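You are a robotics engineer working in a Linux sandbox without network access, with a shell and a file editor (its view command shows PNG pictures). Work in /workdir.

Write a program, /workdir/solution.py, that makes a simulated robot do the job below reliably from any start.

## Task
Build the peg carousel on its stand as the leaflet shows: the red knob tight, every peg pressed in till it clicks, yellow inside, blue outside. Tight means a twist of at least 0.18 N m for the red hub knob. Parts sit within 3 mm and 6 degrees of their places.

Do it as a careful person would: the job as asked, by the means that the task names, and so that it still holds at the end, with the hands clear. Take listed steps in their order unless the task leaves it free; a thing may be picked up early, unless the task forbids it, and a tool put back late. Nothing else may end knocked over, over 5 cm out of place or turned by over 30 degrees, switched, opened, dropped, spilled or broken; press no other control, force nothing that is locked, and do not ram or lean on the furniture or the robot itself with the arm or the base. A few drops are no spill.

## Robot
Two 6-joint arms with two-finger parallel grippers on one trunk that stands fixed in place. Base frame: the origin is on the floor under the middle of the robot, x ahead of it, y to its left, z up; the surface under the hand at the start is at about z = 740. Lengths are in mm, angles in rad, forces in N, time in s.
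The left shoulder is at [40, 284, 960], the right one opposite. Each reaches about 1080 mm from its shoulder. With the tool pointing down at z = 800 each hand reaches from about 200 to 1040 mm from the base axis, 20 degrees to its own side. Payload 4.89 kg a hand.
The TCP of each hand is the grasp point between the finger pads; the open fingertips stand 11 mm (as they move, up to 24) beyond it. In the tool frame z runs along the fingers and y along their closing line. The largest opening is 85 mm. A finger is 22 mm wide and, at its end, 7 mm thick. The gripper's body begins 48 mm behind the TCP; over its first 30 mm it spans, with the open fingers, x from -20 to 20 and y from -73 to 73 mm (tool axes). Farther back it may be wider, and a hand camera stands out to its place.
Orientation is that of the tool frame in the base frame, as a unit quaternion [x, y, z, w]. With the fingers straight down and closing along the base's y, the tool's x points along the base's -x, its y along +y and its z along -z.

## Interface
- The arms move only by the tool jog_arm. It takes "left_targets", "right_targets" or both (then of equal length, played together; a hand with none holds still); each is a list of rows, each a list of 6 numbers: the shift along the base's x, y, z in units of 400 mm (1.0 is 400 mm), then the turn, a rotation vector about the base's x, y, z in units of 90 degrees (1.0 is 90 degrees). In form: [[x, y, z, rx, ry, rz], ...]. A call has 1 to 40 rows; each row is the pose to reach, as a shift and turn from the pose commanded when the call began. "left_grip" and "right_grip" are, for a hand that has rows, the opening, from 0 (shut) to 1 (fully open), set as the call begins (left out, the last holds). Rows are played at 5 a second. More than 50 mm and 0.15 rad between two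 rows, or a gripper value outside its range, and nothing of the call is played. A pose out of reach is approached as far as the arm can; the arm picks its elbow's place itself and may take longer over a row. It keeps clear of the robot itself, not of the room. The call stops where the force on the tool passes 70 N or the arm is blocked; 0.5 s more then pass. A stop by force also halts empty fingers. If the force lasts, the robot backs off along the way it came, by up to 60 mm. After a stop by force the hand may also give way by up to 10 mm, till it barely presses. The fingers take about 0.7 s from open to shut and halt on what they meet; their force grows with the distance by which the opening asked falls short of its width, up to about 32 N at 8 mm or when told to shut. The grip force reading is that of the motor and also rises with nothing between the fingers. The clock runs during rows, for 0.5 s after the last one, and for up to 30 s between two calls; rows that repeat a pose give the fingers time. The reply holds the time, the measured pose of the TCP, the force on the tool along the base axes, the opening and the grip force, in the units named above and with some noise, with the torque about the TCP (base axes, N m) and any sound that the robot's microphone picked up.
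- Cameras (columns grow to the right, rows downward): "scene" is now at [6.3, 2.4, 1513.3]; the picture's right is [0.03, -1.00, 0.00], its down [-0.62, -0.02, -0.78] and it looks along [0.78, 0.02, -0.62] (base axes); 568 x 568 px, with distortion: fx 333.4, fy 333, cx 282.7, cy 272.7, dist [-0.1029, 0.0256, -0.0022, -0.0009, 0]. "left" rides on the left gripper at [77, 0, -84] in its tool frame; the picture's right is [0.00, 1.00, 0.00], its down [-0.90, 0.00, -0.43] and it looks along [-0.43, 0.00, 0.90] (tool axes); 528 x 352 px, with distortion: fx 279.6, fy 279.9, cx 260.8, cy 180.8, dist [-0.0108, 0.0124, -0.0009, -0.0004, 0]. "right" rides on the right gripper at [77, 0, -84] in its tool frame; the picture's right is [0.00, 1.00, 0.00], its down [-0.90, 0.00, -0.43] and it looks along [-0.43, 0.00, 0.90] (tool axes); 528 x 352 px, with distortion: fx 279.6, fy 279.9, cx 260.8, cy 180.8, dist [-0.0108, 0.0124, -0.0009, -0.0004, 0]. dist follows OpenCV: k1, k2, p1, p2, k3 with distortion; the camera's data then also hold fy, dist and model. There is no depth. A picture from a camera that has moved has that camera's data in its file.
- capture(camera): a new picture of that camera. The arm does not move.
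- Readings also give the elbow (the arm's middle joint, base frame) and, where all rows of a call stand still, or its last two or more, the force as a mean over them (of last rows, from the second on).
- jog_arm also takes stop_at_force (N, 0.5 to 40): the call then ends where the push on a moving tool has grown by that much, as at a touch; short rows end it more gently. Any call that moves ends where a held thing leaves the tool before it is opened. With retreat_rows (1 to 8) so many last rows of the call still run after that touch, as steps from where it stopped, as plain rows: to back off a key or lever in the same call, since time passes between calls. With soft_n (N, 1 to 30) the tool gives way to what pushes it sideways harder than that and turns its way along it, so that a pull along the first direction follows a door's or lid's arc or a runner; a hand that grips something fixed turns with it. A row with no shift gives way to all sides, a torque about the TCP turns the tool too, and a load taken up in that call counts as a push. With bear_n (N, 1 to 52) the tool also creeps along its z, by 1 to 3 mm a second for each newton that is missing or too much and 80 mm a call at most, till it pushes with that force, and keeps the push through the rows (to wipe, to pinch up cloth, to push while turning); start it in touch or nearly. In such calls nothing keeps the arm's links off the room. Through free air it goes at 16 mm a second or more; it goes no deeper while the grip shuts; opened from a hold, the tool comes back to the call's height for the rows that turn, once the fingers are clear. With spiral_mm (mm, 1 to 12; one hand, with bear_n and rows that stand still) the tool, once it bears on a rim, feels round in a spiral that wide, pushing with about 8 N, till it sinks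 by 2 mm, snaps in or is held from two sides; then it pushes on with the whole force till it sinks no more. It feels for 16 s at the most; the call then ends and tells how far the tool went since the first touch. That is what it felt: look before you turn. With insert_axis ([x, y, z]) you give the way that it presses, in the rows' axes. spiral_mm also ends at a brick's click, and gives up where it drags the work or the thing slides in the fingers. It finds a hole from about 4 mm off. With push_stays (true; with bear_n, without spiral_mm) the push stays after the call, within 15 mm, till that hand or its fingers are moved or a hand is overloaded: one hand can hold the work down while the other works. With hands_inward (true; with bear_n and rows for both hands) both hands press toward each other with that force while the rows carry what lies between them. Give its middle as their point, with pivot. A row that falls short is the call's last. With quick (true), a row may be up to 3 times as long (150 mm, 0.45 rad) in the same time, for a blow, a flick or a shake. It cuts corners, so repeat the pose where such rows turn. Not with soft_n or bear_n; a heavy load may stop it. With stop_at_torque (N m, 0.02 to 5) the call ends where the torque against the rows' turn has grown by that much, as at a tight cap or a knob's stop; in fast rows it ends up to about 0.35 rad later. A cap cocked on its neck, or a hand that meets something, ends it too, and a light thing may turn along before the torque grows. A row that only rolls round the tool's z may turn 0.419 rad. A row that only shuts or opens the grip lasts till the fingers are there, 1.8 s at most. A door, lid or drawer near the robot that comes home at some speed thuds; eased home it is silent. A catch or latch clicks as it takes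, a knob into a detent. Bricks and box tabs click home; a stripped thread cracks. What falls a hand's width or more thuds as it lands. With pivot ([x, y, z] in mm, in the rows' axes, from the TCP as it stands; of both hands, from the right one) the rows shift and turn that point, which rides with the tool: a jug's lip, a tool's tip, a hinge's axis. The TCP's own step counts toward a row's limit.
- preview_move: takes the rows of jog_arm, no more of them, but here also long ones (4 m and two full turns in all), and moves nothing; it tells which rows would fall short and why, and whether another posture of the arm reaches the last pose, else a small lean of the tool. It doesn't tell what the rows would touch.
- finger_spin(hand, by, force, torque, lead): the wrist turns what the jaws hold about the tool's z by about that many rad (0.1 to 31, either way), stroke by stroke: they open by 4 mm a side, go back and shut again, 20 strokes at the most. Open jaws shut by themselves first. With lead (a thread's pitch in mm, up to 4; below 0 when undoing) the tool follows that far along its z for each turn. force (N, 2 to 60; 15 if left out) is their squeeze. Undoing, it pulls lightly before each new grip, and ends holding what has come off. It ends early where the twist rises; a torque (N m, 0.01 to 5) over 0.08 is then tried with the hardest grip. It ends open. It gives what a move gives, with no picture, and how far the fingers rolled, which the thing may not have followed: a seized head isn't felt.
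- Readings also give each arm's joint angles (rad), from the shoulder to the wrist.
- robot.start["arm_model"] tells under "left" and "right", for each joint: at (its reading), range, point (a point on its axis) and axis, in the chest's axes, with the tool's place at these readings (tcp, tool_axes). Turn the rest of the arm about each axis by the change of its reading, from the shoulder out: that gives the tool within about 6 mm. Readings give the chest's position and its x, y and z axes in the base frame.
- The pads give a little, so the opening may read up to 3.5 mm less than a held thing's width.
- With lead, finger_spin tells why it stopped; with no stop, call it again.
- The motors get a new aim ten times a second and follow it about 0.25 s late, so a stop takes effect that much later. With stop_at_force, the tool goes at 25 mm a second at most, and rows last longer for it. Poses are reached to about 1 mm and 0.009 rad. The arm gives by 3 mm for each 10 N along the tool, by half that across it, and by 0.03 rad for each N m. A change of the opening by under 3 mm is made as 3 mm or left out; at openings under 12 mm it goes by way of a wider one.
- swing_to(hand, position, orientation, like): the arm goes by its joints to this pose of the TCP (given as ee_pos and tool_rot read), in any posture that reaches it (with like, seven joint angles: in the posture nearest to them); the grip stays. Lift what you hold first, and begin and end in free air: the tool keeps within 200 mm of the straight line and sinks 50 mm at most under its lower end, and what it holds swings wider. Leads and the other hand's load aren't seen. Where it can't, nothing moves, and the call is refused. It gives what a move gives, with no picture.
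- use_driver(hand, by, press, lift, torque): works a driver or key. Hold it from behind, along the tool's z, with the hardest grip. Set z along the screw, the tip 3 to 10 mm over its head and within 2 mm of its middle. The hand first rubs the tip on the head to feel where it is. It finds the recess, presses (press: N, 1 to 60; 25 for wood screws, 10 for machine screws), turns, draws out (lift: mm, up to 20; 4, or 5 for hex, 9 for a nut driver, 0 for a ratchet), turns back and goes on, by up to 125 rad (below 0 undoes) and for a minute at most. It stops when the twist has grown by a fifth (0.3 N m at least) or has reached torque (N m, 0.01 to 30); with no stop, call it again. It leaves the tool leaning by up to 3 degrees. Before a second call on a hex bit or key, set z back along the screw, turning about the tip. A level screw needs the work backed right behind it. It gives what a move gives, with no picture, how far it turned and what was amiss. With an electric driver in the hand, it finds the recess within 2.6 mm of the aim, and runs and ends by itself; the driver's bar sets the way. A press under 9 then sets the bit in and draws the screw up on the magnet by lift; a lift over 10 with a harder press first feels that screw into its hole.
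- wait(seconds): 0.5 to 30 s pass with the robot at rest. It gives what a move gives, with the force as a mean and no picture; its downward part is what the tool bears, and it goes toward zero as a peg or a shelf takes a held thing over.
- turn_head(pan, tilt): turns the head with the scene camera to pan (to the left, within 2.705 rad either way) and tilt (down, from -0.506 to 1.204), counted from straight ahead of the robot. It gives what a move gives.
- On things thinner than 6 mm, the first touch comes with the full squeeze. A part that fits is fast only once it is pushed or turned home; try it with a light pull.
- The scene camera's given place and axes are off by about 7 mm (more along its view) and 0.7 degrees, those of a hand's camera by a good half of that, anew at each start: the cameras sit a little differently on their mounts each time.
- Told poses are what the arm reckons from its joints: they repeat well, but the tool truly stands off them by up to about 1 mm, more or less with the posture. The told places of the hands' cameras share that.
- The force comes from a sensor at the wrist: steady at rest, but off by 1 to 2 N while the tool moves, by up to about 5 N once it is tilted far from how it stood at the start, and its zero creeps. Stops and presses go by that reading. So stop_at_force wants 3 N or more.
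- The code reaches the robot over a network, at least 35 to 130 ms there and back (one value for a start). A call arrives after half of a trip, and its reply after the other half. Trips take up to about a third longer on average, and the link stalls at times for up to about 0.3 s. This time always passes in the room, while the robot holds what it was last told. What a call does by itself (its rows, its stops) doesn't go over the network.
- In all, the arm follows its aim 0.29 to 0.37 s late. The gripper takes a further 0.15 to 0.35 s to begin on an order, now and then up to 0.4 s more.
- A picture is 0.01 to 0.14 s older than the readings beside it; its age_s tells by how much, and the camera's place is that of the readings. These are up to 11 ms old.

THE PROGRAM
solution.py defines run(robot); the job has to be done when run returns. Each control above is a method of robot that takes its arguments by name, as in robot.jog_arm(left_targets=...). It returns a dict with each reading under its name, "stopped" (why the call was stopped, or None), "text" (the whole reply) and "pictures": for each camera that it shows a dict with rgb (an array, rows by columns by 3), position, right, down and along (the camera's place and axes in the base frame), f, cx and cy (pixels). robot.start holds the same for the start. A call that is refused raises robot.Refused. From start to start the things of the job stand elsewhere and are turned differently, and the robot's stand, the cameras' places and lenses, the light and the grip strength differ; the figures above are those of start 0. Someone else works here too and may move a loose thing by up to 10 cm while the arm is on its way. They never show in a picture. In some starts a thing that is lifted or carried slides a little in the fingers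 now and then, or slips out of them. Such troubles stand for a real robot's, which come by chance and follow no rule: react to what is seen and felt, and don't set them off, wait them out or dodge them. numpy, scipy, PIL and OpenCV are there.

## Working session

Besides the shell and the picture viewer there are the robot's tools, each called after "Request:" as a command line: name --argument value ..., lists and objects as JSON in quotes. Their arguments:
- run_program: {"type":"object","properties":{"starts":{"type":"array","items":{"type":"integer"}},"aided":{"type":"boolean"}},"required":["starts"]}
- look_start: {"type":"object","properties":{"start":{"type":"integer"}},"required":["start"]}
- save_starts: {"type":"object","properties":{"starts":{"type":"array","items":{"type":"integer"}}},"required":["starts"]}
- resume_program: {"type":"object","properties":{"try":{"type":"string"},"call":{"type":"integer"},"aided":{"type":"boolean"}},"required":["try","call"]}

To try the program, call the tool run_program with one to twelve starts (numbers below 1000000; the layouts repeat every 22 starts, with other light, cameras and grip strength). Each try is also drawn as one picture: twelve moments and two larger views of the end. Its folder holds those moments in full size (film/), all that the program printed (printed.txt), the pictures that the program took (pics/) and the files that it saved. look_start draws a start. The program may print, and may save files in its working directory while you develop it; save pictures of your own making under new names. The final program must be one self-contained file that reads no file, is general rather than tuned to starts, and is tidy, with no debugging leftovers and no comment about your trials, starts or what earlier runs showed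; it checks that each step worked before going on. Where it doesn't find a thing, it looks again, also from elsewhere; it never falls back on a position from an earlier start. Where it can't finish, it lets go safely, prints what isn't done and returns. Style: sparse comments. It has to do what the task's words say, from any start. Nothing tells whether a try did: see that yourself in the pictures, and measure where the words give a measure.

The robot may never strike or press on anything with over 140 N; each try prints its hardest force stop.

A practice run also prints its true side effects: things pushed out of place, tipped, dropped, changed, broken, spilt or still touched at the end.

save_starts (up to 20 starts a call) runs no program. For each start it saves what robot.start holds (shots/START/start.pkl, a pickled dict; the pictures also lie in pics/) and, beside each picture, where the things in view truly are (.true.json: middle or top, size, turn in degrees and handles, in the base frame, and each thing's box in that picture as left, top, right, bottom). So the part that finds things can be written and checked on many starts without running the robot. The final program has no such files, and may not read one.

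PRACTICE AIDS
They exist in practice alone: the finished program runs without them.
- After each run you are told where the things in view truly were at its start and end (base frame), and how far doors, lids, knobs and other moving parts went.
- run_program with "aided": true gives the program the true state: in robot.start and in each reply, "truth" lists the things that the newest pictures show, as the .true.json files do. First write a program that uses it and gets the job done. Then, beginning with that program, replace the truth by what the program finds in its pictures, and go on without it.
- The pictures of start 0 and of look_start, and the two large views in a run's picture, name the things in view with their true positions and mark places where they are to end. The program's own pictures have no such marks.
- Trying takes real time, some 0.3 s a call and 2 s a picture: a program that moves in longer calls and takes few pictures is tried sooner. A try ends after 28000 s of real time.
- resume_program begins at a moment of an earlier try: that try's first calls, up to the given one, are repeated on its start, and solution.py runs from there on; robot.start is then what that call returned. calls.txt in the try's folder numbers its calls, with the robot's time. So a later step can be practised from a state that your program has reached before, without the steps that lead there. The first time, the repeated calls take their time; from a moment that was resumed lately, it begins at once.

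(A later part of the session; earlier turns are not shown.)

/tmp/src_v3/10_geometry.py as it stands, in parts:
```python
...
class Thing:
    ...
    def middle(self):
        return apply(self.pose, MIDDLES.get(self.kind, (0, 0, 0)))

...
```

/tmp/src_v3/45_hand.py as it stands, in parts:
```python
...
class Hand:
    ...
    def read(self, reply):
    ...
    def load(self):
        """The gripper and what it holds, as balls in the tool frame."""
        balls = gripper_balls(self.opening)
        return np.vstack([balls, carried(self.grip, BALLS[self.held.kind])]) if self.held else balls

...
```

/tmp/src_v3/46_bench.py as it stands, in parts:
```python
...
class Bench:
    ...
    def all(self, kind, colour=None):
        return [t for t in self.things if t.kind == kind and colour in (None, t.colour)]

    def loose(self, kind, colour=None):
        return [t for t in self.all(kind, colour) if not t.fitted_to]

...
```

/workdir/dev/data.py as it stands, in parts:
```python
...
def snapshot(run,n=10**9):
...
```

```bash
cd /workdir && cat src/60_steps.py; cat dev/mk.sh dev/res.sh dev/res.py dev/data.py; cat dev/t7.py dev/t15.py
```

```text
SEATS = {
    ("arm", "white"): [pose @ flat(PIN_CIRCLE, 0, ARM_SEAT) for pose in turned_round(np.eye(4), 6)],
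    ("disc", "teal"): turned_round(flat(0, 0, DISC_SEAT), 16),
    ("knob", "red"): turned_round(flat(0, 0, KNOB_SEAT), 16),
    **{("peg", colour): turned_round(flat(x, 0, SOCKET_HEIGHT - STEM), 2) for colour, x in SOCKETS.items()},
}
KNOB_TORQUE, KNOB_PITCH = 0.3, 1.25
HARDEST_PRESS = 50.0


class Job(Worker):
    def persist(self, step, *arguments):
        setback = None
        for _ in range(7):
            try:
                if setback and self.bench:
                    self.recover(setback.thing)
                return step(*arguments)
            except Setback as latest:
                setback = latest
        raise setback

    def fetch(self, sort, goals):
        """Grips a loose part so that it can be taken to one of these poses, moving it first if need be."""
        bench, planner, upright = self.bench, self.planner, sort[0] == "knob"

        def rank(way):
            # What lies on top goes first, and so do pegs that the growing carousel would hem in.
            distance = min(np.linalg.norm(way.part.middle - bench.stand.middle), 270)
            return way.cost - 10 * way.part.middle[2] + (distance if way.part.kind == "peg" else 0)

        for _ in range(12):
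            parts = sorted(bench.loose(*sort), key=lambda part: np.linalg.norm(part.middle[:2]))
            if any(self.shift(planner.righting(part)) for part in parts if part.rest):
                continue
            standing = [part for part in parts if not part.rest]
            ways = [planner.carry(part, [g for g in goals if has_entered(part, g)] or goals, upright) for part in standing]
            if any(ways):
                way = min(filter(None, ways), key=rank)
                self.pick(way)
                return way
            if not (any(self.shift(planner.stopover(part, goals, upright)) for part in standing)
                    or any(self.shift(planner.clearing(part)) for part in parts) or any(map(self.drag, parts))):
                break
        raise Setback(f"no {sort[1]} {sort[0]} can be found and reached", next(iter(bench.loose(*sort)), None))

    def fit_part(self, sort):
        bench, kind = self.bench, sort[0]
        vacant = [(base, seat) for base in (bench.fitted("arm") if kind == "peg" else [bench.stand]) for seat in SEATS[sort]
                  if all(gap_between(base.pose @ seat, part.pose)[0] > 10 for part in bench.fitted(kind))]
        goals = [base.pose @ seat for base, seat in vacant]
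        way = self.fetch(sort, goals)
        hand, part = way.hand, way.part
        base, seat = next(place for place, goal in zip(vacant, goals) if goal is way.goal)
        if not has_entered(part, way.goal):
            self.lift(hand)
            self.travel(hand, hand.over(way.goal, LIFT[kind]))
            view = hand.look()
            if kind == "peg" and bench.in_view(view, base, circle(7, STEM) + seat[:3, 3]) < 0.7:
                view = self.look_aside(hand) or view
            self.check_grip(hand, view)
            self.refit_stand([view])
            if kind == "peg":
                self.refit_arm([view], base)
            self.slip_on(hand, base.pose @ seat)
        if kind == "peg":
            self.click_in(hand, base, seat)
        elif kind == "knob":
            self.tighten(hand, base.pose @ seat)
        else:
            self.leave(hand, base.pose @ seat)
        part.pose, part.fitted_to = base.pose @ seat, base

    def leave(self, hand, goal):
        """Lets the held part go, and sees that it stays at its goal."""
        part = hand.held
        self.let_go(hand)
        part.pose = goal
        pose, share = self.bench.fit([hand.look()], part, (2, 2, 0, 0, 0, 0.03), yaws=(0, -3, 3))
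        if share < 0.5 or gap_between(pose, goal)[0] > 2.8:
            raise Setback(f"the {part.name} does not sit in its place", part)

    def tighten(self, hand, seat):
        knob, hand.held = hand.held, None
        height = knob.pose[2, 3] - seat[2, 3]
        for _ in range(9):
            hand.spin(12.5, torque=KNOB_TORQUE, lead=KNOB_PITCH)
            tight = "torque asked" in hand.stopped
            knob.pose = shifted(seat, max(height - 2, 0) * UP)
            knob.pose, share = self.bench.fit([hand.look()], knob, (0.2, 0.2, 5, 0, 0, 0), (8, 5, 3, 2))
            height = knob.pose[2, 3] - seat[2, 3]
            if share < 0.3:
                raise Setback("the red knob has come off its post", knob)
            if tight and height < 2.5:
                hand.line(backed(hand.aim, "knob"), 12)
                return
            place = seat[:3, 3] + (max(height + 2, 4.5) + fingertip(WIDTH["knob"])) * UP
            hand.line(shifted(hand.aim, place - hand.aim[:3, 3]), opening=OPEN["knob"])
            if tight:
                # It binds before it is home: ease it off, and turn it on again.
                hand.spin(-1.5, lead=-KNOB_PITCH)
        raise Setback("the red knob does not get tight", knob)

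    @staticmethod
    def press(hand, lowest):
        """Presses down till it clicks, and tells whether it did."""
        clicks = hand.clicks
        for _ in range(14):
            if hand.clicks > clicks or hand.force[2] > HARDEST_PRESS or hand.pose[2, 3] < lowest:
                break
            hand.line(shifted(hand.aim, -2.5 * UP))
        if hand.clicks > clicks and hand.force[2] < 15:
            hand.line(shifted(hand.aim, -2.5 * UP))
        hand.ease()
        return hand.clicks > clicks

    def click_in(self, hand, arm, seat):
        peg = hand.held
        clicked = self.press(hand, hand.over(arm.pose @ seat, -5)[2, 3])
        if clicked:
            self.straighten(hand, arm, seat)
        self.let_go(hand)
        if not clicked:
            self.push_home(peg, arm.pose @ seat)

    def push_home(self, peg, goal):
        """Presses on a peg's top, where the grip alone could not make it click."""
        peg.pose = shifted(goal, 5 * UP)
        for hand, home in self.planner.touches([apply(goal, (0, 0, PEG_HEIGHT))], [peg])[:1]:
            self.make_way_for(hand)
            self.travel(hand, shifted(home, 2 * HOVER * UP), 0)
            touched = not hand.line(shifted(home, -3 * UP), stop_at_force=4)
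            is_home = touched and (self.press(hand, home[2, 3] - 3) or abs(hand.pose[2, 3] - home[2, 3]) < 1.8)
            hand.line(shifted(home, 2 * HOVER * UP), 10)
            if is_home:
                return
        raise Setback(f"the {peg.name} does not click", peg)

    def slot_of(self, arm):
        slots = self.bench.stand.pose @ np.array(SEATS["arm", "white"])
        return min(slots, key=lambda slot: gap_between(slot, arm.pose)[0])

    def refit_arm(self, views, arm):
        """Finds how an arm is turned within the play of its slot."""
        turned = wrap(yaw_of(arm.pose) - yaw_of(self.slot_of(arm))) / DEG
        pose, share = self.bench.fit(views, arm, (0.3, 0.3, 0, 0, 0, 0.03), yaws=(0, *(np.arange(-4, 5, 2) - turned)))
        if share > 0.6:
            self.bench.move(arm, pose)

    def straighten(self, hand, arm, seat):
        """Swings an arm to the middle of its slot by the held peg, which sits in it."""
        slot, peg = self.slot_of(arm), hand.held.pose
        shift = ((slot @ seat)[:3, 3] - peg[:3, 3]) @ slot[:3, 1] * slot[:3, 1]
        turn = wrap(yaw_of(slot) - yaw_of(peg), np.pi)
        hand.line(frame(peg[:3, 3] + shift, turn * UP) @ frame(-peg[:3, 3]) @ hand.pose, 3, stop_at_force=15)
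        self.bench.move(arm, slot)

    def inspect(self):
        """Looks the carousel over, sets crooked arms straight, and tells whether all was as it should be."""
        bench = self.bench
        views = self.look_round(bench.stand.middle, 280)
        self.refit_stand(views)
        for arm in bench.fitted("arm"):
            self.refit_arm(views, arm)
        for peg in bench.fitted("peg"):
            shown = [bench.shows(view, peg, peg.colour) for view in views if bench.in_view(view, peg) > 0.7]
            if len(shown) > 1 and max(shown) < 0.15:
                raise Setback(f"a {peg.name} has come out", peg)
        for peg in bench.fitted("peg", "blue"):
            arm = peg.fitted_to
            if gap_between(arm.pose, self.slot_of(arm))[1] > 1.0 * DEG and (way := self.planner.carry(peg, [peg.pose])):
                seat = inverse(arm.pose) @ peg.pose
                self.pick(way)
                self.straighten(way.hand, arm, seat)
                self.let_go(way.hand)
                peg.pose = arm.pose @ seat
                return False
        return True

    def undone(self):
        fitted = {sort: len(self.bench.fitted(*sort)) if self.bench else 0 for sort in STOCK}
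        return {sort: count - fitted[sort] for sort, count in STOCK.items() if fitted[sort] < count}

    def build(self):
        self.persist(self.get_bearings)
        for _ in range(12):
            for sort, count in self.undone().items():
                if sort[0] == "peg":
                    self.persist(self.inspect)
                for _ in range(count):
                    self.persist(self.fit_part, sort)
            if self.persist(self.inspect) and not self.undone():
                return
        raise Setback("an arm stays crooked in its slot")

    def stand_clear(self):
        if self.bench:
            self.free_hands()
            for hand in self.hands:
                self.park(hand)


def run(robot):
    job, faults = Job(robot), []
    for step in (job.build, job.stand_clear):
        try:
            step()
        except Setback as setback:
            faults.append(str(setback))
    faults += [f"{count} x {colour} {kind} not fitted" for (kind, colour), count in job.undone().items()]
    print(f"Not done: {'; '.join(faults)}." if faults else "The carousel is built.")
#!/bin/bash
# usage: mk.sh [extra dev files]
cd /workdir; cat src/[0-9]*.py "$@" > solution.py; python3 -m py_compile solution.py && wc -l solution.py; rm -rf __pycache__
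#!/bin/bash
# res.sh run snapshot lost sorts [extras]
printf "\nRUN,N,LOST,SORTS='$1',$2,$3,$4\n" > /tmp/res_args.py; shift 4; /workdir/dev/mk.sh dev/trace.py "$@" /tmp/res_args.py dev/res.py

# resume from a snapshot; RUN and N are filled in by res.sh
def run(robot):
    w=revive(robot,RUN,N); w.get_bearings=lambda:None
    for h in w.hands: h.aim=h.pose
    if LOST:
        h=min(w.hands,key=lambda h:h.opening); t=min(w.bench.loose(LOST[0]),key=lambda t:np.linalg.norm(t.pose[:2,3]-LOST[1:])); w.bench.things.remove(t); w.search([h.pose[:3,3]])
    try:
        for sort in SORTS: w.persist(w.fit_part,sort)
        if not SORTS: w.build()
        print('done')
    except Setback as e: print('FAILED',e)
import pickle,glob,sys,time
for f in sorted(glob.glob('/workdir/src/[0-4]*.py')): exec(compile(open(f).read(),f,'exec'))
np.set_printoptions(precision=2,suppress=True,linewidth=200)
STARTS=[1,2,3,5,7,8,9,12,14,16,18,19]
def raw(s): return pickle.load(open(f'/workdir/runs/006_start{s}/views.pkl','rb'))
def views(s): return {k:View(d['pic'],d['tool'],d['opening']) for k,d in raw(s).items()}
def sheet(ims,cols,out,scale=1):
    ims=[np.clip(i,0,255).astype(np.uint8) for i in ims]; ims=[np.dstack([i]*3) if i.ndim==2 else i for i in ims]
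    ims=[cv2.resize(i,None,fx=scale,fy=scale,interpolation=cv2.INTER_AREA if scale<1 else cv2.INTER_CUBIC) for i in ims]
    H=max(i.shape[0] for i in ims);W=max(i.shape[1] for i in ims)
    ims=[np.pad(i,((0,H-i.shape[0]),(0,W-i.shape[1]),(0,0))) for i in ims]
    while len(ims)%cols: ims.append(ims[0]*0)
    cv2.imwrite(out,np.vstack([np.hstack(ims[i:i+cols]) for i in range(0,len(ims),cols)])[...,::-1])
def calviews(s):
    C=pickle.load(open('/workdir/dev/cal.pkl','rb')); V=views(s)
    for k,v in V.items(): x=C[s,k[0]]; v.remount(np.r_[x[3:6],x[6:9]/300])
    return V,flat(*C[s,'l'][:3])
def old(n,run='004_start0'):
    x0=np.load('/workdir/dev/x0.npy'); d=pickle.load(open(f'/workdir/runs/{run}/{n}.pkl','rb')); side='left' if n[0] in 'LAG' else 'right'; r=d['r']
    x=x0[8:14] if side=='left' else x0[14:20]
    return View(d['pic'],frame(r[side+'_ee_pos'],Rotation.from_quat(r[side+'_tool_rot']).as_rotvec()),r[side+'_opening'],np.r_[x[:3],x[3:]/200])
def plane(o,u,w,a0,a1,b0,b1,res):
    A,B=np.meshgrid(np.arange(a0,a1,res),np.arange(b1,b0,-res)); return np.array(o,float)+A[...,None]*u+B[...,None]*w
def grid(im,a0,b1,res,step=5):
    im=np.ascontiguousarray(np.clip(im,0,255).astype(np.uint8)); h,w=im.shape[:2]
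    for k in range(-200,200,step):
        x=int(round((k-a0)/res)); y=int(round((b1-k)/res))
        if 0<=x<w: im[::8,x]=(255,0,0); k%(2*step) or cv2.putText(im,str(k),(x+1,10),0,0.35,(255,0,255),1)
        if 0<=y<h: im[y,::8]=(255,0,0); k%(2*step) or cv2.putText(im,str(k),(0,y-2),0,0.35,(255,0,255),1)
    return im
import json
def rec(run): return {d['n']:d for d in pickle.load(open(f'/workdir/runs/{run}/views.pkl','rb'))}
_REC={}
def rview(run,n):
    R=_REC.get(run) or _REC.setdefault(run,rec(run)); d=R[n]; F=sorted([f for f in glob.glob(f'/workdir/runs/{run}/pics/*t.png') if '/000_' not in f],key=lambda f:int(f.split('/')[-1].split('_')[0]))
    assert len(F)==len(R),(len(F),len(R))
    b=F[list(R).index(n)][:-4]; p=json.load(open(b+'.json')); p['rgb']=cv2.imread(b+'.png')[...,::-1]
    return View(p,d['tool'],d['opening'],d['mount'],d['gain'])
def drawn(run,n,scale=1,over=True):
    v=rview(run,n); im=cv2.resize(np.clip(v.rgb,0,255).astype(np.uint8),None,fx=scale,fy=scale,interpolation=cv2.INTER_CUBIC)
    for k,c,p,pl in _REC[run][n]['things'] if over else ():
        for sh in () if k in('stand','leaflet') else BODIES[k] if p[2,2]<.7 else FACES.get(k,BODIES[k]):
            px=(v.project(apply(p,sh))+0.5)*scale-0.5
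            if abs(px).max()<3000: cv2.polylines(im,[cv2.convexHull(np.round(px*8).astype(np.int32))],True,(255,0,255),1,cv2.LINE_AA,3)
    im=np.ascontiguousarray(im[::-1,::-1]); cv2.putText(im,str(n),(4,16),0,0.6,(255,255,0),2); return im
def state(run,n):
    d=rec(run)[n]
    class Rb: start=pickle.load(open('/workdir/shots/0/start.pkl','rb'))
    T=[]
    for k,c,p,pl in d['things']: t=Thing(k,p,c); t.fitted_to=T[0] if pl else None; T.append(t)
    B=Bench(T[0].pose); B.things=[B.stand]+T[1:]; H=[Hand(Rb,x) for x in('left','right')]
    for h in H: h.pose=h.aim=Planner.parked(h)
    h=H[d['side']=='right']; h.pose=h.aim=d['tool']; h.opening=d['opening']
    if d['held']: h.take(min([t for t in T if t.kind==d['held'][0]],key=lambda t:gap_between(t.pose,d['held'][2])[0]))
    return B,Planner(B,H),h
class Rb: pass
def bench_of(s):
    V,H=calviews(s); rb=Rb(); rb.start=pickle.load(open(f'/workdir/shots/{s}/start.pkl','rb'))
    H=H@flat(0,0,0,hub_yaw([v for k,v in V.items() if 'cal' in k],H))
    for side in 'lr':
        g=white_balance([v for k,v in V.items() if 'cal' in k and k[0]==side],H)
        for k,v in V.items():
            if k[0]==side: v.rgb*=np.float32(g)
    B=Bench(H); P=Planner(B,[Hand(rb,x) for x in('left','right')])
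    for k,v in V.items(): B.notice(v) if 'sur' in k else B.map_ground(v)
    B.find_leaflet(); return B,P,V
COL=dict(white=(255,255,255),teal=(0,200,200),red=(255,40,40),blue=(60,90,255),yellow=(255,230,0),wood=(200,150,80))
def top(B,label='',sc=0.5):
    W,Hh=int(1300*sc),int(850*sc); ys,xs=np.meshgrid(650-np.arange(W)/sc,1350-np.arange(Hh)/sc)
    bare=View.pick(B.bare,(np.stack([xs,ys],-1)-B.grid[0,0,:2])[...,::-1]/4); im=np.ascontiguousarray((bare[...,None]*(40,80,50)).astype(np.uint8))
    px=lambda p:np.round(np.c_[(650-p[:,1])*sc,(1350-p[:,0])*sc]).astype(np.int32)
    for y in(-420,420):
        for r in (900,1000,1100): cv2.circle(im,tuple(px(np.array([[60,y]]))[0].tolist()),int(r*sc),(70,70,70),1)
    for t in B.things:
        for s in SOLIDS[t.kind][:1 if t.kind=='leaflet' else 9]: cv2.polylines(im,[cv2.convexHull(px(apply(t.pose,corners(s))))],True,COL[t.colour],1)
    cv2.putText(im,str(label),(5,20),0,0.7,(255,255,0),2); return im
def crop(run,n,p,half=40,scale=3,over=False):
    v=rview(run,n); im=drawn(run,n,scale,over)[::-1,::-1]; c=np.round((v.project(np.array(p,float))+0.5)*scale).astype(int); h=int(half*scale)
    im=np.pad(im,((h,h),(h,h),(0,0))); c=np.clip(c,0,[im.shape[1]-2*h,im.shape[0]-2*h]); im=np.ascontiguousarray(im[c[1]:c[1]+2*h,c[0]:c[0]+2*h][::-1,::-1]); cv2.putText(im,str(n),(4,16),0,0.5,(255,255,0),1); return im
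def snapshot(run,n=10**9):
    S=pickle.load(open(f'/workdir/runs/{run}/states.pkl','rb')); n=max(k for k in S if k<=n); d=S[n]
    rb=Rb(); rb.start=pickle.load(open('/workdir/shots/0/start.pkl','rb')); H=[Hand(rb,x) for x in('left','right')]
    T=[Thing(*t[:3]) for t in d['things']]
    for t,e in zip(T,d['things']): t.fitted_to=None if e[3] is None else T[e[3]]
    B=Bench(frame(d['grid'])); B.stand=T[0]; B.things=T; B.facing=d['facing']; B.bare[:]=np.unpackbits(d['bare'])[:B.bare.size].reshape(B.bare.shape)
    for h in H: h.pose=h.aim=Planner.parked(h)
    return B,Planner(B,H),n
exec(open('dev/data.py').read())
def desc(w): return f"{w.hand.side[0]}{np.arcsin((w.part.pose@w.grasp)[2,0])/-DEG:.0f}"
for s in map(int,sys.argv[1:]) if len(sys.argv)>1 else STARTS:
    B,P,V=bench_of(s); H=B.stand.pose; print(s,B.missing(),end='')
    for h in B.holes():
        if not B.peg_in(h): B.things.append(Thing('peg',h,'yellow' if len(B.all('peg','yellow'))<6 else 'blue'))
    def step(kind,colour,groups,upright=False):
        out=[]; t0=time.time()
        while groups and B.loose(kind,colour) and len(out)<12:
            goals=[g for G in groups for g in G]; L=B.loose(kind,colour)
            M=[m for t in L if (m:=P.carry(t,goals,upright))]; bias=lambda t:(kind=="peg")*min(np.linalg.norm(t.middle-B.stand.middle),270)
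            if M:
                m=min(M,key=lambda m:m.cost+bias(m.part)); out.append(desc(m)); m.part.pose=m.goal; m.part.fitted_to=B.stand; groups=[G for G in groups if not any(g is m.goal for g in G)]; continue
            if m:=next(filter(None,(P.stopover(t,goals,upright) for t in L)),None): out.append('via:'+desc(m)); m.part.pose=m.goal
            elif m:=next(filter(None,map(P.drag,L)),None): out.append(f'drag:{m[0].kind}{m[3][:2].round()}'); B.move(m[0],shifted(m[0].pose,m[3]))
            else: out.append('STUCK'); break
        print(' |',kind,*out,'%.0fs'%(time.time()-t0),end='',flush=True)
    A=[p@flat(PIN_CIRCLE,0,0) for p in turned_round(H,6)]
    step('arm',None,[[a] for a in A]); step('disc',None,[turned_round(H@flat(0,0,15),16)]); step('knob',None,[turned_round(H@flat(0,0,31),16)],True)
    for c,x in SOCKETS.items(): step('peg',c,[turned_round(a@flat(x,0,6),2) for a in A])
    print()
exec(open('/workdir/dev/data.py').read())
for run,n in (('018_start15',900),('018_start17',900),('020_start17',9000),('018_start13',1300),('018_start13',1160),('018_start10',440),('018_start10',860)):
    B,P,n=snapshot(run,n)
    for h in P.hands: h.opening=0
    for part in B.loose('peg'):
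        if part.rest:
            t=time.time(); d=P.drag(part); print(run,n,part.middle,round(time.time()-t,1),end=' ')
            if d:
                _,h,s,pull,pu=d; print(pu,end=" "); r=P.route(h,shifted(s,HOVER*UP)); print(s[:3,3],s[:3,2],pull,r is not None and len(r),end=' ')
                h.aim=h.pose=shifted(s,HOVER*UP+pull); print(P.route(h,P.parked(h)) is not None, round(h.room(h.aim,gripper_balls(85),P.obstacles(h,[part])),1),end=''); h.aim=h.pose=P.parked(h)
            print()
```

```bash
cd /workdir && ls runs | tr '\n' ' '; echo; cat dev/trace.py dev/go.py dev/lg.sh dev/ev.sh; dev/lg.sh 021_start24 100 175 | cut -c1-200 | head -90
```

```text
002_start1 003_start0 004_start0 005_start0 006_start1 006_start12 006_start14 006_start16 006_start18 006_start19 006_start2 006_start3 006_start5 006_start7 006_start8 006_start9 007_start19 008_start19 009_start19 010_start0 010_start19 011_start1 011_start12 011_start16 011_start3 011_start5 011_start8 012_start12 013_start3 013_start5 013_start7 014_start10 014_start11 014_start4 014_start6 015_start10 015_start13 015_start15 015_start17 015_start2 015_start6 016_start2 017_start2 018_start10 018_start13 018_start15 018_start17 018_start6 019_start17 020_start17 021_start24 021_start26 021_start28 021_start31 021_start32 021_start33 021_start35 021_start36 021_start37 021_start39 021_start40 021_start41 


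import pickle,time,traceback,warnings; warnings.filterwarnings("ignore","Gimbal")
np.set_printoptions(precision=2,suppress=True,linewidth=220)
_LOG=open('log.txt','w',buffering=1); _VIEWS=[]; _ST={'t':0,'n':0}
def log(*a): print('%4d %6.1f'%(_ST['n'],_ST['t']),*a,file=_LOG)
def P6(T): return '%s rpy%s'%(T[:3,3],Rotation.from_matrix(T[:3,:3]).as_euler('xyz',degrees=True).round(1))
class Spy:
    def __init__(s,r): s._r=r; s.start=r.start; s.Refused=r.Refused
    def __getattr__(s,name):
        f=getattr(s._r,name)
        def call(**k):
            _ST['n']+=1
            try: r=f(**k)
            except s.Refused as e: log('REFUSED',name,e); raise
            if name=='capture': return r
            _ST['t']=r.get('t',_ST['t']); side=k.get('hand') or ('left' if 'left_targets' in k else 'right')
            keys=tuple(x+':' for x in r); extra=[l for l in r['text'].split('\n') if l and not l.startswith(('t:','left_','right_','chest','head pan','truth','left joints allow','right joints allow'))]
            log('   ',name[:4],side[0],len(k.get(side+'_targets',())),{a:(round(b,2) if isinstance(b,float) else b) for a,b in k.items() if 'targets' not in a and a!='hand'} or '','p',r[side+'_ee_pos'],'F',r[side+'_wrist_force'],'o',r[side+'_opening'],' | '.join(extra).replace('the force on the tool changed by as much as was asked; the commanded pose now lies on the row\'s line, as far along as the tool got','FORCE'))
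            _ST['r']=r
            return r
        return call
def _wrap(owner,name,before=None,after=None):
    f=owner[name] if isinstance(owner,dict) else getattr(owner,name,None)
    if f is None: return
    def g(*a,**k):
        if before: log(name,before(*a,**k))
        t=time.process_time()
        try: r=f(*a,**k)
        except Setback as e: log('SETBACK in',name,e); raise
        if after: log('  ',name,after(r,*a,**k),'(%.1fs)'%(time.process_time()-t) if time.process_time()-t>0.5 else '')
        return r
    if isinstance(owner,dict): owner[name]=g
    else: setattr(owner,name,g)
def _look(v,h):
    _VIEWS.append(dict(n=_ST['n'],side=h.side,tool=h.pose,opening=h.opening,mount=h.mount,gain=h.gain,held=h.held and (h.held.kind,h.held.colour,h.held.pose),things=[(t.kind,t.colour,t.pose,bool(t.fitted_to)) for t in _ST['w'].bench.things] if _ST.get('w') and _ST['w'].bench else []))
    pickle.dump(_VIEWS,open('views.pkl','wb')); return h.side
_wrap(Hand,'look',None,_look)
_wrap(globals(),'fit_pose',None,lambda r,m,pose,*a,**k:'share %.2f moved %s'%(r[1],P6(inverse(pose)@r[0])) if not _ST.get('quiet') else '')
_wrap(globals(),'calibrate',None,lambda r,*a:'mount %s stand %s share %.2f'%(r[0]*(1,1,1,57.3,57.3,57.3),r[1][:3,3],r[2]))
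_n=Bench.notice; _l=log
def _notice(s,*a,**k):
    global log
    log=lambda *a:None
    try: r=_n(s,*a,**k)
    finally: log=_l
    log('   notice loose',{k:len(s.loose(k)) for k in('arm','disc','knob','peg')}); return r
Bench.notice=_notice
_wrap(Worker,'__init__',lambda s,*a:_ST.update(w=s))
_wrap(Worker,'pick',lambda s,w:'%s %s rest %d %s lean %.0f'%(w.hand.side,w.part.name,w.part.rest,P6(w.part.pose),np.arcsin((w.part.pose@w.grasp)[2,0])/-DEG))
_wrap(Worker,'set_down',lambda s,h,spot,*a,**k:P6(spot))
_wrap(Worker,'slip_on',lambda s,h,spot,*a,**k:P6(spot))
def _quiet(name,after):
    f=getattr(Bench,name)
    def g(s,*a,**k):
        global log
        old=log; log=lambda *a:None; p0=getattr(a[1],'pose',None)
        try: r=f(s,*a,**k)
        finally: log=old
        log('  ',name,after(r,s,p0,*a,**k)); return r
    setattr(Bench,name,g)
_quiet('fit',lambda r,s,p0,v,t,*a,**k:'%s share %.2f moved %s'%(t.kind,r[1],P6(inverse(p0)@r[0])))
_quiet('spot_stray',lambda r,*a:r is not None and P6(r))
_quiet('notice_stray',lambda r,s,*a:'missing %s last %s rest %d %s'%(s.missing(),s.things[-1].name,s.things[-1].rest,P6(s.things[-1].pose)))
_STATES={}
def snap(w):
    B=w.bench; T=B.things
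    _STATES[_ST['n']]=dict(things=[(t.kind,t.pose,t.colour,T.index(t.fitted_to) if t.fitted_to in T else None) for t in T],grid=B.grid[160,160],facing=B.facing,bare=np.packbits(B.bare>0.7),hands=[(h.mount,h.gain,h.aim) for h in w.hands])
    pickle.dump(_STATES,open('states.pkl','wb')); return '====='
def restore(w,d):
    T=[Thing(*t[:3]) for t in d['things']]
    for t,e in zip(T,d['things']): t.fitted_to=None if e[3] is None else T[e[3]]
    w.bench=B=Bench(frame(d['grid'])); B.stand=T[0]; B.things=T; B.facing=d['facing']; B.bare[:]=np.unpackbits(d['bare'])[:B.bare.size].reshape(B.bare.shape); w.planner=Planner(B,w.hands)
    for h,e in zip(w.hands,d['hands']): h.mount,h.gain,h.aim=e
def revive(robot,run,n):
    w=Job(Spy(robot)); _ST['n']=n; restore(w,pickle.load(open(f'/workdir/runs/{run}/states.pkl','rb'))[n]); return w
for _name in ('drag','recover','tighten','inspect','check_grip','leave','push_home','put_away','straighten','search'): _wrap(Job,_name,lambda *a,**k:'')
for _name in ('clearing','righting','stopover','drag'): _wrap(Planner,_name,None,lambda r,s,p,*a:'PLAN %s %s %s'%(p.name,p.middle.round(),bool(r)))
_lw=Worker.lower
def _lower(*a,**k): r=_lw(*a,**k); log('   lower HEIGHT %.1f'%r); return r
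Worker.lower=staticmethod(_lower)
_wrap(Job,'fit_part',lambda s,sort:'%s %s'%(sort,snap(s)))
_wrap(Job,'inspect',None,lambda r,s:'ARMS %s'%np.array([wrap(yaw_of(a.pose)-yaw_of(s.slot_of(a)))/DEG for a in s.bench.fitted('arm')]).round(1))
_run=run
def run(robot):
    t=time.process_time(); _run(Spy(robot)); log('cpu %.0f'%(time.process_time()-t))
#!/bin/bash
# lg.sh run from to [pattern to drop]
awk -v a=$2 -v b=$3 '$1>=a && $1<=b' /workdir/runs/$1/log.txt | grep -vE "look (left|right)|${4:-zzzz}" | sed 's/  */ /g; s/^ *//; s/^\([0-9]*\) [0-9.]* /\1 /' | cut -c1-${W:-170}
#!/bin/bash
# notable events of runs
for d in "$@"; do echo "== $d"; grep -nE "SETBACK in (fit_part|inspect|recover)|stray|INJECT|ARMS|push_home|put_away|drag|REFUSED|leant|heard: [^s]|left the|slid|spiral|stopped|cpu|touch" $d/log.txt | grep -vE "FORCE$|torque asked" | cut -c1-${W:-230}; done
100 jog_ l 2 {'stop_at_force': 5} p [795.1, 204.7, 855.8] F [-0.1, -0.1, 1.3] o 12.0 stopped in row 2 (left hand): FORCE
100 lower HEIGHT -0.2
100 leave 
101 jog_ l 1 {'left_grip': 0.24} p [795.0, 204.7, 855.8] F [-0.1, 0.4, 0.6] o 19.9 
102 jog_ l 3 p [794.9, 204.9, 885.8] F [-0.4, 0.8, 0.0] o 19.9 
103 fit arm share 0.93 moved [-0.38 0.14 0. ] rpy[0. 0. 0.]
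103 fit_part ('arm', 'white') =====
103 pick left white arm rest 0 [723.5 531.8 740. ] rpy[ 0. 0. -82.1] lean 0
104 jog_ l 22 p [761.7, 413.8, 890.8] F [1.0, -0.2, 0.7] o 19.9 
105 jog_ l 14 p [729.7, 489.0, 796.9] F [0.0, -0.1, 0.1] o 19.9 
106 fit arm share 0.95 moved [-0.22 0.1 0. ] rpy[ 0. 0. -0.]
107 jog_ l 1 p [729.7, 489.0, 797.0] F [0.1, 0.1, 0.3] o 19.9 
108 jog_ l 2 {'stop_at_force': 6} p [729.5, 489.7, 766.4] F [0.5, 0.2, 0.4] o 19.9 
109 jog_ l 1 {'left_grip': 0.0} p [729.5, 489.7, 766.3] F [0.8, 0.3, 0.6] o 12.0 
110 fit arm share 0.93 moved [ 0.02 -0.17 0. ] rpy[ 0. 0. -0.1]
111 jog_ l 2 {'stop_at_force': 20} p [729.7, 489.9, 788.9] F [0.0, 0.0, -0.3] o 12.0 
112 jog_ l 22 p [756.6, 96.0, 876.7] F [-0.1, -0.2, -0.1] o 12.0 
113 jog_ l 1 p [756.5, 96.0, 876.7] F [-0.4, -0.2, -0.4] o 12.0 
114 check_grip 
114 fit arm share 0.91 moved [0.28 0.07 0. ] rpy[0. 0. 0.]
114 fit_pose share 0.96 moved [0.01 0.04 0. ] rpy[0. 0. 0.] 
114 slip_on [788.95 123.63 828.83] rpy[ 0. 0. -139.5]
115 jog_ l 1 p [756.6, 95.8, 872.1] F [-0.3, -0.4, 0.3] o 12.0 
116 jog_ l 2 {'stop_at_force': 5} p [756.6, 95.8, 855.4] F [-0.4, -0.3, 1.0] o 12.0 stopped in row 2 (left hand): FORCE
116 lower HEIGHT 0.4
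116 leave 
117 jog_ l 1 {'left_grip': 0.24} p [756.7, 95.7, 855.6] F [-0.4, -0.1, 0.0] o 19.9 
118 jog_ l 3 p [756.4, 95.8, 884.7] F [0.3, 0.3, -0.3] o 19.9 
119 fit arm share 0.96 moved [ 0.18 -0.12 0. ] rpy[0. 0. 0.1]
119 fit_part ('arm', 'white') =====
119 pick left white arm rest 0 [857.87 529.49 740. ] rpy[ 0. 0. -79.6] lean 0
120 jog_ l 22 p [842.0, 270.8, 940.5] F [0.3, 0.0, -0.2] o 19.9 
121 jog_ l 22 p [875.7, 430.3, 797.5] F [0.1, 0.1, 0.5] o 19.9 
122 fit arm share 0.97 moved [0.11 0.24 0. ] rpy[ 0. 0. -0.]
123 jog_ l 1 p [876.3, 429.5, 796.4] F [0.1, 0.6, 0.5] o 19.9 
124 jog_ l 2 {'stop_at_force': 6} p [876.5, 430.3, 766.6] F [0.4, -0.3, 0.4] o 19.9 
125 jog_ l 1 {'left_grip': 0.0} p [876.5, 430.2, 766.6] F [0.0, -0.5, 0.7] o 12.0 
126 fit arm share 0.92 moved [ 0.07 -0.17 0. ] rpy[0. 0. 0.1]
127 jog_ l 2 {'stop_at_force': 20} p [876.6, 430.1, 788.9] F [0.1, -0.4, 0.0] o 12.0 
128 jog_ l 22 p [693.9, 185.2, 890.7] F [-0.3, -0.2, 0.2] o 12.0 
129 jog_ l 6 p [689.6, 181.4, 877.4] F [0.0, -0.1, 0.2] o 12.0 
130 check_grip 
130 fit arm share 0.98 moved [ 0.01 -0.01 0. ] rpy[-0. 0. 0.]
130 fit_pose share 0.98 moved [-0.13 0.3 0. ] rpy[0. 0. 0.] 
130 slip_on [784.56 147.55 828.83] rpy[ 0. 0. 160.5]
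131 jog_ l 1 p [689.5, 181.3, 872.5] F [0.3, 0.1, -0.4] o 12.0 
132 jog_ l 2 {'stop_at_force': 5} p [689.9, 181.1, 855.3] F [0.0, 0.2, 0.7] o 12.0 stopped in row 2 (left hand): FORCE
132 lower HEIGHT 0.0
132 leave 
133 jog_ l 1 {'left_grip': 0.24} p [689.9, 181.1, 855.3] F [-0.1, -0.1, 1.0] o 19.9 
134 jog_ l 3 p [689.7, 181.2, 885.7] F [0.2, 0.2, 0.0] o 19.9 
135 fit arm share 0.95 moved [-0.53 0.06 0. ] rpy[ 0. 0. -0.1]
135 fit_part ('disc', 'teal') =====
135 pick right teal disc rest 0 [1023.4 -46.15 740. ] rpy[ 0. 0. -5.5] lean 35
136 jog_ l 19 p [399.7, 560.1, 1099.8] F [-0.2, 0.2, 0.3] o 19.9 
137 jog_ r 1 {'right_grip': 0.52} p [400.2, -560.4, 1100.3] F [-0.9, 0.0, -0.4] o 44.4 
138 jog_ r 22 p [978.3, -245.0, 921.5] F [-1.1, 0.9, -0.2] o 44.4 
139 jog_ r 7 p [994.2, -55.5, 804.6] F [-1.0, 0.2, -0.2] o 44.4 
140 fit disc share 0.92 moved [1.91 0.52 0. ] rpy[ 0. 0. -0.]
141 jog_ r 1 p [995.6, -54.6, 804.3] F [-0.6, 0.3, -0.2] o 44.4 
142 jog_ r 3 {'stop_at_force': 6} p [1018.3, -47.4, 770.5] F [-1.0, 0.3, -0.4] o 44.4 
143 jog_ r 1 {'right_grip': 0.0} p [1018.4, -47.4, 771.0] F [-1.3, 0.1, 0.6] o 31.2 
144 fit disc share 0.88 moved [ 0.08 -0.23 0. ] rpy[ 0. 0. -0.]
145 jog_ r 2 {'stop_at_force': 20} p [1018.3, -47.6, 806.3] F [-1.2, 0.4, -1.4] o 31.2 
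146 jog_ r 19 p [800.8, 137.4, 912.2] F [-0.2, -0.3, -0.8] o 31.2 
147 check_grip 
147 fit disc share 0.93 moved [-0.07 0.13 0. ] rpy[-0. 0. -0.]
147 fit_pose share 0.97 moved [-0.14 0.13 0. ] rpy[0. 0. 0.] 
147 slip_on [807.09 139.71 845.03] rpy[0. 0. 3.]
148 jog_ r 1 p [800.3, 137.0, 907.0] F [-0.6, 0.6, 0.1] o 31.2 
149 jog_ r 2 {'stop_at_force': 5} p [800.8, 136.8, 875.8] F [-1.0, 1.0, 1.6] o 31.2 stopped in row 2 (right hand): FORCE
149 lower HEIGHT -0.2
149 leave 
150 jog_ r 1 {'right_grip': 0.52} p [800.8, 136.8, 875.7] F [-1.1, 1.1, 0.1] o 43.9 
151 jog_ r 4 p [779.2, 126.3, 909.1] F [-0.9, 1.1, 0.0] o 43.9 
152 fit disc share 0.81 moved [-0.64 0.17 0. ] rpy[ 0. 0. -2.9]
152 fit_part ('knob', 'red') =====
152 stopover PLAN red knob [1050. -196. 752.] True 
152 pick right red knob rest 0 [1049.87 -195.61 740. ] rpy[0. 0. 6.2] lean 25
153 jog_ r 17 p [1031.0, -201.4, 801.0] F [-0.7, 0.3, 0.4] o 43.9 
154 fit knob share 0.00 moved [0. 0. 0.] rpy[0. 0. 0.]
154 SETBACK in pick the red knob is not where it was
154 SETBACK in fit_part the red knob is not where it was
154 recover 
154 search 
155 jog_ r 7 p [951.3, -217.9, 939.5] F [-0.6, 0.5, -0.4] o 44.4 
156 jog_ r 1 {'right_grip': 1.0} p [951.4, -217.9, 939.5] F [-0.5, 0.5, -0.5] o 85.2 
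157 notice loose {'arm': 0, 'disc': 0, 'knob': 1, 'peg': 12}
157 fit_part ('knob', 'red') =====
157 stopover PLAN red knob [1135. -230. 752.] False 
```

```bash
cd /workdir && cat > /tmp/t.py <<'E'
exec(open('/workdir/dev/data.py').read())
import os
seen={}
for r in sorted(os.listdir('runs')):
    f=f'runs/{r}/states.pkl'
    if os.path.exists(f):
        S=pickle.load(open(f,'rb')); n=min(S)
        try: B,P,n=snapshot(r,n)
        except Exception as e: print(r,e); continue
        if len(B.loose('arm'))==6: seen[int(r.split('start')[1])%22]=r
print(seen)
for l,r in sorted(seen.items()):
    S=pickle.load(open(f'runs/{r}/states.pkl','rb')); B,P,n=snapshot(r,min(S))
    d=lambda t:round(min(np.hypot(*(t.middle-h.kin.shoulder)[:2]) for h in P.hands))
    print(l,r,'stand',B.stand.middle[:2].round(),d(B.stand),'knob',B.all('knob')[0].middle[:2].round(),d(B.all('knob')[0]),'disc',B.all('disc')[0].middle[:2].round(),d(B.all('disc')[0]),'arms',[d(a) for a in B.all('arm')],'block',d(B.all('block')[0]))
E
python3 /tmp/t.py; grep -l "is not where it was" runs/*/log.txt; ls shots
```

```text
{3: '013_start3', 5: '013_start5', 7: '013_start7', 10: '021_start32', 11: '021_start33', 4: '021_start26', 6: '021_start28', 13: '021_start35', 15: '021_start37', 17: '021_start39', 2: '021_start24', 9: '021_start31', 14: '021_start36', 18: '021_start40', 19: '021_start41'}
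2 021_start24 stand [807. 139.] 798 knob [1050. -196.] 1015 disc [1023.  -46.] 1033 arms [532, 613, 674, 712, 811, 777] block 771
3 013_start3 stand [824. -27.] 859 knob [1001. -347.] 943 disc [ 970. -241.] 928 arms [660, 788, 740, 830, 867, 1000] block 692
4 021_start26 stand [838.  93.] 844 knob [1074. -171.] 1044 disc [ 983. -149.] 962 arms [609, 679, 730, 775, 857, 819] block 751
5 013_start5 stand [805. 182.] 783 knob [1062.  -82.] 1057 disc [998.  15.] 1021 arms [535, 602, 661, 720, 865, 771] block 828
6 021_start28 stand [824.  10.] 867 knob [1047. -341.] 990 disc [1036. -210.] 998 arms [632, 757, 708, 799, 852, 937] block 686
7 013_start7 stand [831.  61.] 850 knob [ 955. -317.] 901 disc [ 994. -162.] 969 arms [750, 653, 701, 788, 860, 957] block 748
9 021_start31 stand [ 828. -183.] 804 knob [ 839. -564.] 793 disc [ 900. -418.] 840 arms [754, 821, 883, 919, 967, 1020] block 629
10 021_start32 stand [849.  59.] 868 knob [ 933. -259.] 888 disc [1079. -181.] 1046 arms [670, 758, 719, 782, 841, 895] block 705
11 021_start33 stand [834.  38.] 863 knob [ 956. -344.] 899 disc [1034. -219.] 995 arms [639, 730, 807, 758, 845, 894] block 694
13 021_start35 stand [825. 117.] 823 knob [1077. -151.] 1052 disc [ 964. -131.] 949 arms [648, 591, 704, 742, 843, 796] block 782
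14 021_start36 stand [ 833. -153.] 818 knob [ 787. -526.] 735 disc [ 904. -425.] 844 arms [699, 855, 810, 900, 948, 1019] block 606
15 021_start37 stand [835. -32.] 867 knob [1011. -349.] 953 disc [ 978. -215.] 940 arms [682, 788, 733, 827, 876, 981] block 698
17 021_start39 stand [ 818. -160.] 802 knob [ 863. -524.] 810 disc [ 888. -406.] 828 arms [708, 800, 852, 906, 942, 1033] block 599
18 021_start40 stand [847. -76.] 859 knob [ 919. -414.] 859 disc [ 945. -270.] 897 arms [716, 790, 872, 832, 934, 1015] block 687
19 021_start41 stand [819.  39.] 849 knob [1053. -311.] 999 disc [1002. -197.] 968 arms [581, 731, 699, 777, 816, 871] block 720
runs/011_start5/log.txt
runs/014_start11/log.txt
runs/014_start4/log.txt
runs/014_start6/log.txt
runs/015_start10/log.txt
runs/015_start15/log.txt
runs/015_start6/log.txt
runs/018_start13/log.txt
runs/018_start6/log.txt
runs/021_start24/log.txt
runs/021_start26/log.txt
runs/021_start37/log.txt
runs/021_start39/log.txt
0
1
10
11
12
13
14
15
16
17
18
19
2
3
4
5
6
7
8
9
```

```bash
cd /workdir && for r in 011_start5 014_start11 014_start4 014_start6 015_start10 015_start15 015_start6 018_start13 018_start6 021_start24 021_start26 021_start37 021_start39; do echo == $r; grep -E " pick (left|right)|SETBACK in pick" runs/$r/log.txt | grep -B1 -A1 "not where it was" | cut -c1-140 | head -8; done
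```

```text
== 011_start5
  41   78.9 pick left white arm [885.1  523.46 740.  ] rpy[  0.   0. -56.] grasp [43.   0.  26.7] rpy[180.   0. 180.]
  43   82.4 SETBACK in pick the white arm is not where it was
  47   88.3 pick left white arm [625.19 473.32 740.  ] rpy[  0.    0.  -58.1] grasp [43.   0.  26.7] rpy[180.   0. 180.]
== 014_start11
  70  124.9 pick left white arm rest 0 [853.91 344.25 740.  ] rpy[  0.    0.  -90.8] lean 0
  72  130.2 SETBACK in pick the white arm is not where it was
  74  134.0 pick left white arm rest 0 [812.31 411.67 740.  ] rpy[  0.    0.  -88.7] lean 0
--
 402  871.2 pick left yellow peg rest 1 [827.72  84.52 855.77] rpy[-179.    70.4 -133.1] lean -10
 404  875.5 SETBACK in pick the yellow peg is not where it was
 412  890.7 pick left yellow peg rest 1 [827.77  84.92 855.82] rpy[-179.1   70.2 -133.5] lean -10
--
== 014_start4
 537 1145.3 pick left yellow peg rest 0 [ 759.15 -188.23  745.91] rpy[  0.6   0.9 -64.5] lean 4
 541 1158.8 SETBACK in pick the yellow peg is not where it was
 559 1197.4 pick left yellow peg rest 0 [ 759.2  -187.97  745.94] rpy[  0.7   1.1 -64.5] lean 9
 563 1211.3 SETBACK in pick the yellow peg is not where it was
 581 1249.5 pick left yellow peg rest 0 [ 759.24 -188.02  746.02] rpy[  0.4   1.3 -64.5] lean 9
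 585 1263.0 SETBACK in pick the yellow peg is not where it was
 644 1415.4 pick right yellow peg rest 0 [ 881.79 -304.    746.04] rpy[  0.7  -0.5 -64.5] lean -9
--
== 014_start6
 221  379.0 pick left red knob rest 0 [ 623.34 -154.89  740.  ] rpy[ 0.  0. 90.] lean 0
 225  392.1 SETBACK in pick the red knob is not where it was
 229  404.9 pick left red knob rest 0 [ 622.6  -154.73  740.  ] rpy[ 0.   0.  -2.8] lean 0
--
 274  520.3 pick left red knob rest 0 [622.89 160.95 740.  ] rpy[ 0.   0.  14.5] lean 0
 276  523.0 SETBACK in pick the red knob is not where it was
 278  525.6 pick left red knob rest 0 [622.87 160.62 740.  ] rpy[ 0.   0.  14.2] lean 0
 280  528.3 SETBACK in pick the red knob is not where it was
== 015_start10
  46   91.7 pick left white arm rest 0 [703.83 353.36 740.  ] rpy[  0.   0. -80.] lean 0
  49  101.5 SETBACK in pick the white arm is not where it was
  51  105.1 pick left white arm rest 0 [715.8  413.83 740.  ] rpy[  0.    0.  -79.1] lean 0
== 015_start15
 355  757.0 pick right yellow peg rest 2 [ 799.9  -140.29  740.77] rpy[ 78.2   0.1 -13.4] lean -43
 358  768.0 SETBACK in pick the yellow peg is not where it was
 369  789.3 pick right yellow peg rest 0 [ 820.02 -381.19  745.86] rpy[-0.3  0.1 57.8] lean -0
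== 015_start6
 743 1425.5 pick left blue peg rest 0 [ 731.21 -292.13  745.98] rpy[  0.2  -0.1 -79.2] lean 20
 748 1442.6 SETBACK in pick the blue peg is not where it was
 752 1456.1 pick left blue peg rest 0 [ 730.23 -291.61  745.91] rpy[  0.3  -0.6 -79.2] lean 21
== 018_start13
1088 2237.1 pick right blue peg rest 0 [ 865.85 -175.28  750.09] rpy[ 19.5   0.4 -60.2] lean -0
1091 2248.0 SETBACK in pick the blue peg is not where it was
1105 2277.8 pick right blue peg rest 0 [ 761.67 -255.76  745.91] rpy[  0.2  -0.1 -75.6] lean 0
== 018_start6
  74  126.7 pick left white arm rest 1 [914.03 340.17 748.04] rpy[  88.6    0.6 -100.4] lean -1
  77  136.8 SETBACK in pick the white arm is not where it was
  85  152.2 pick left white arm rest 1 [908.98 273.02 748.75] rpy[  89.5    0.8 -101. ] lean -1
--
 357  769.8 pick right yellow peg rest 0 [ 792.61 -281.24  745.98] rpy[  0.4  -0.1 -79.7] lean 0
 360  780.5 SETBACK in pick the yellow peg is not where it was
 378  817.0 pick right yellow peg rest 0 [ 724.4  -240.16  745.97] rpy[  0.5   0.1 -79.8] lean -0
 404  857.9 pick right yellow peg rest 0 [ 793.66 -281.23  746.95] rpy[  2.   14.  139.4] lean -1
== 021_start24
 152  267.7 pick right red knob rest 0 [1049.87 -195.61  740.  ] rpy[0.  0.  6.2] lean 25
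 154  272.2 SETBACK in pick the red knob is not where it was
== 021_start26
 120  206.5 pick left white arm rest 0 [784.15 489.9  740.  ] rpy[  0.    0.  -84.9] lean 5
 122  211.5 SETBACK in pick the white arm is not where it was
 125  217.0 pick left white arm rest 0 [782.34 427.61 740.  ] rpy[  0.    0.  -83.7] lean 5
== 021_start37
  39   70.6 pick left white arm rest 0 [920.86 341.33 740.  ] rpy[  0.    0.  -87.7] lean 0
  42   76.1 SETBACK in pick the white arm is not where it was
  45   81.2 pick left white arm rest 0 [875.48 341.88 740.  ] rpy[  0.    0.  -91.4] lean 0
== 021_start39
 117  223.2 pick left white arm rest 0 [903.78 228.45 740.  ] rpy[   0.     0.  -101.3] lean -20
 120  228.8 SETBACK in pick the white arm is not where it was
 123  234.4 pick left white arm rest 0 [926.72 294.56 740.  ] rpy[   0.     0.  -101.6] lean -20
```

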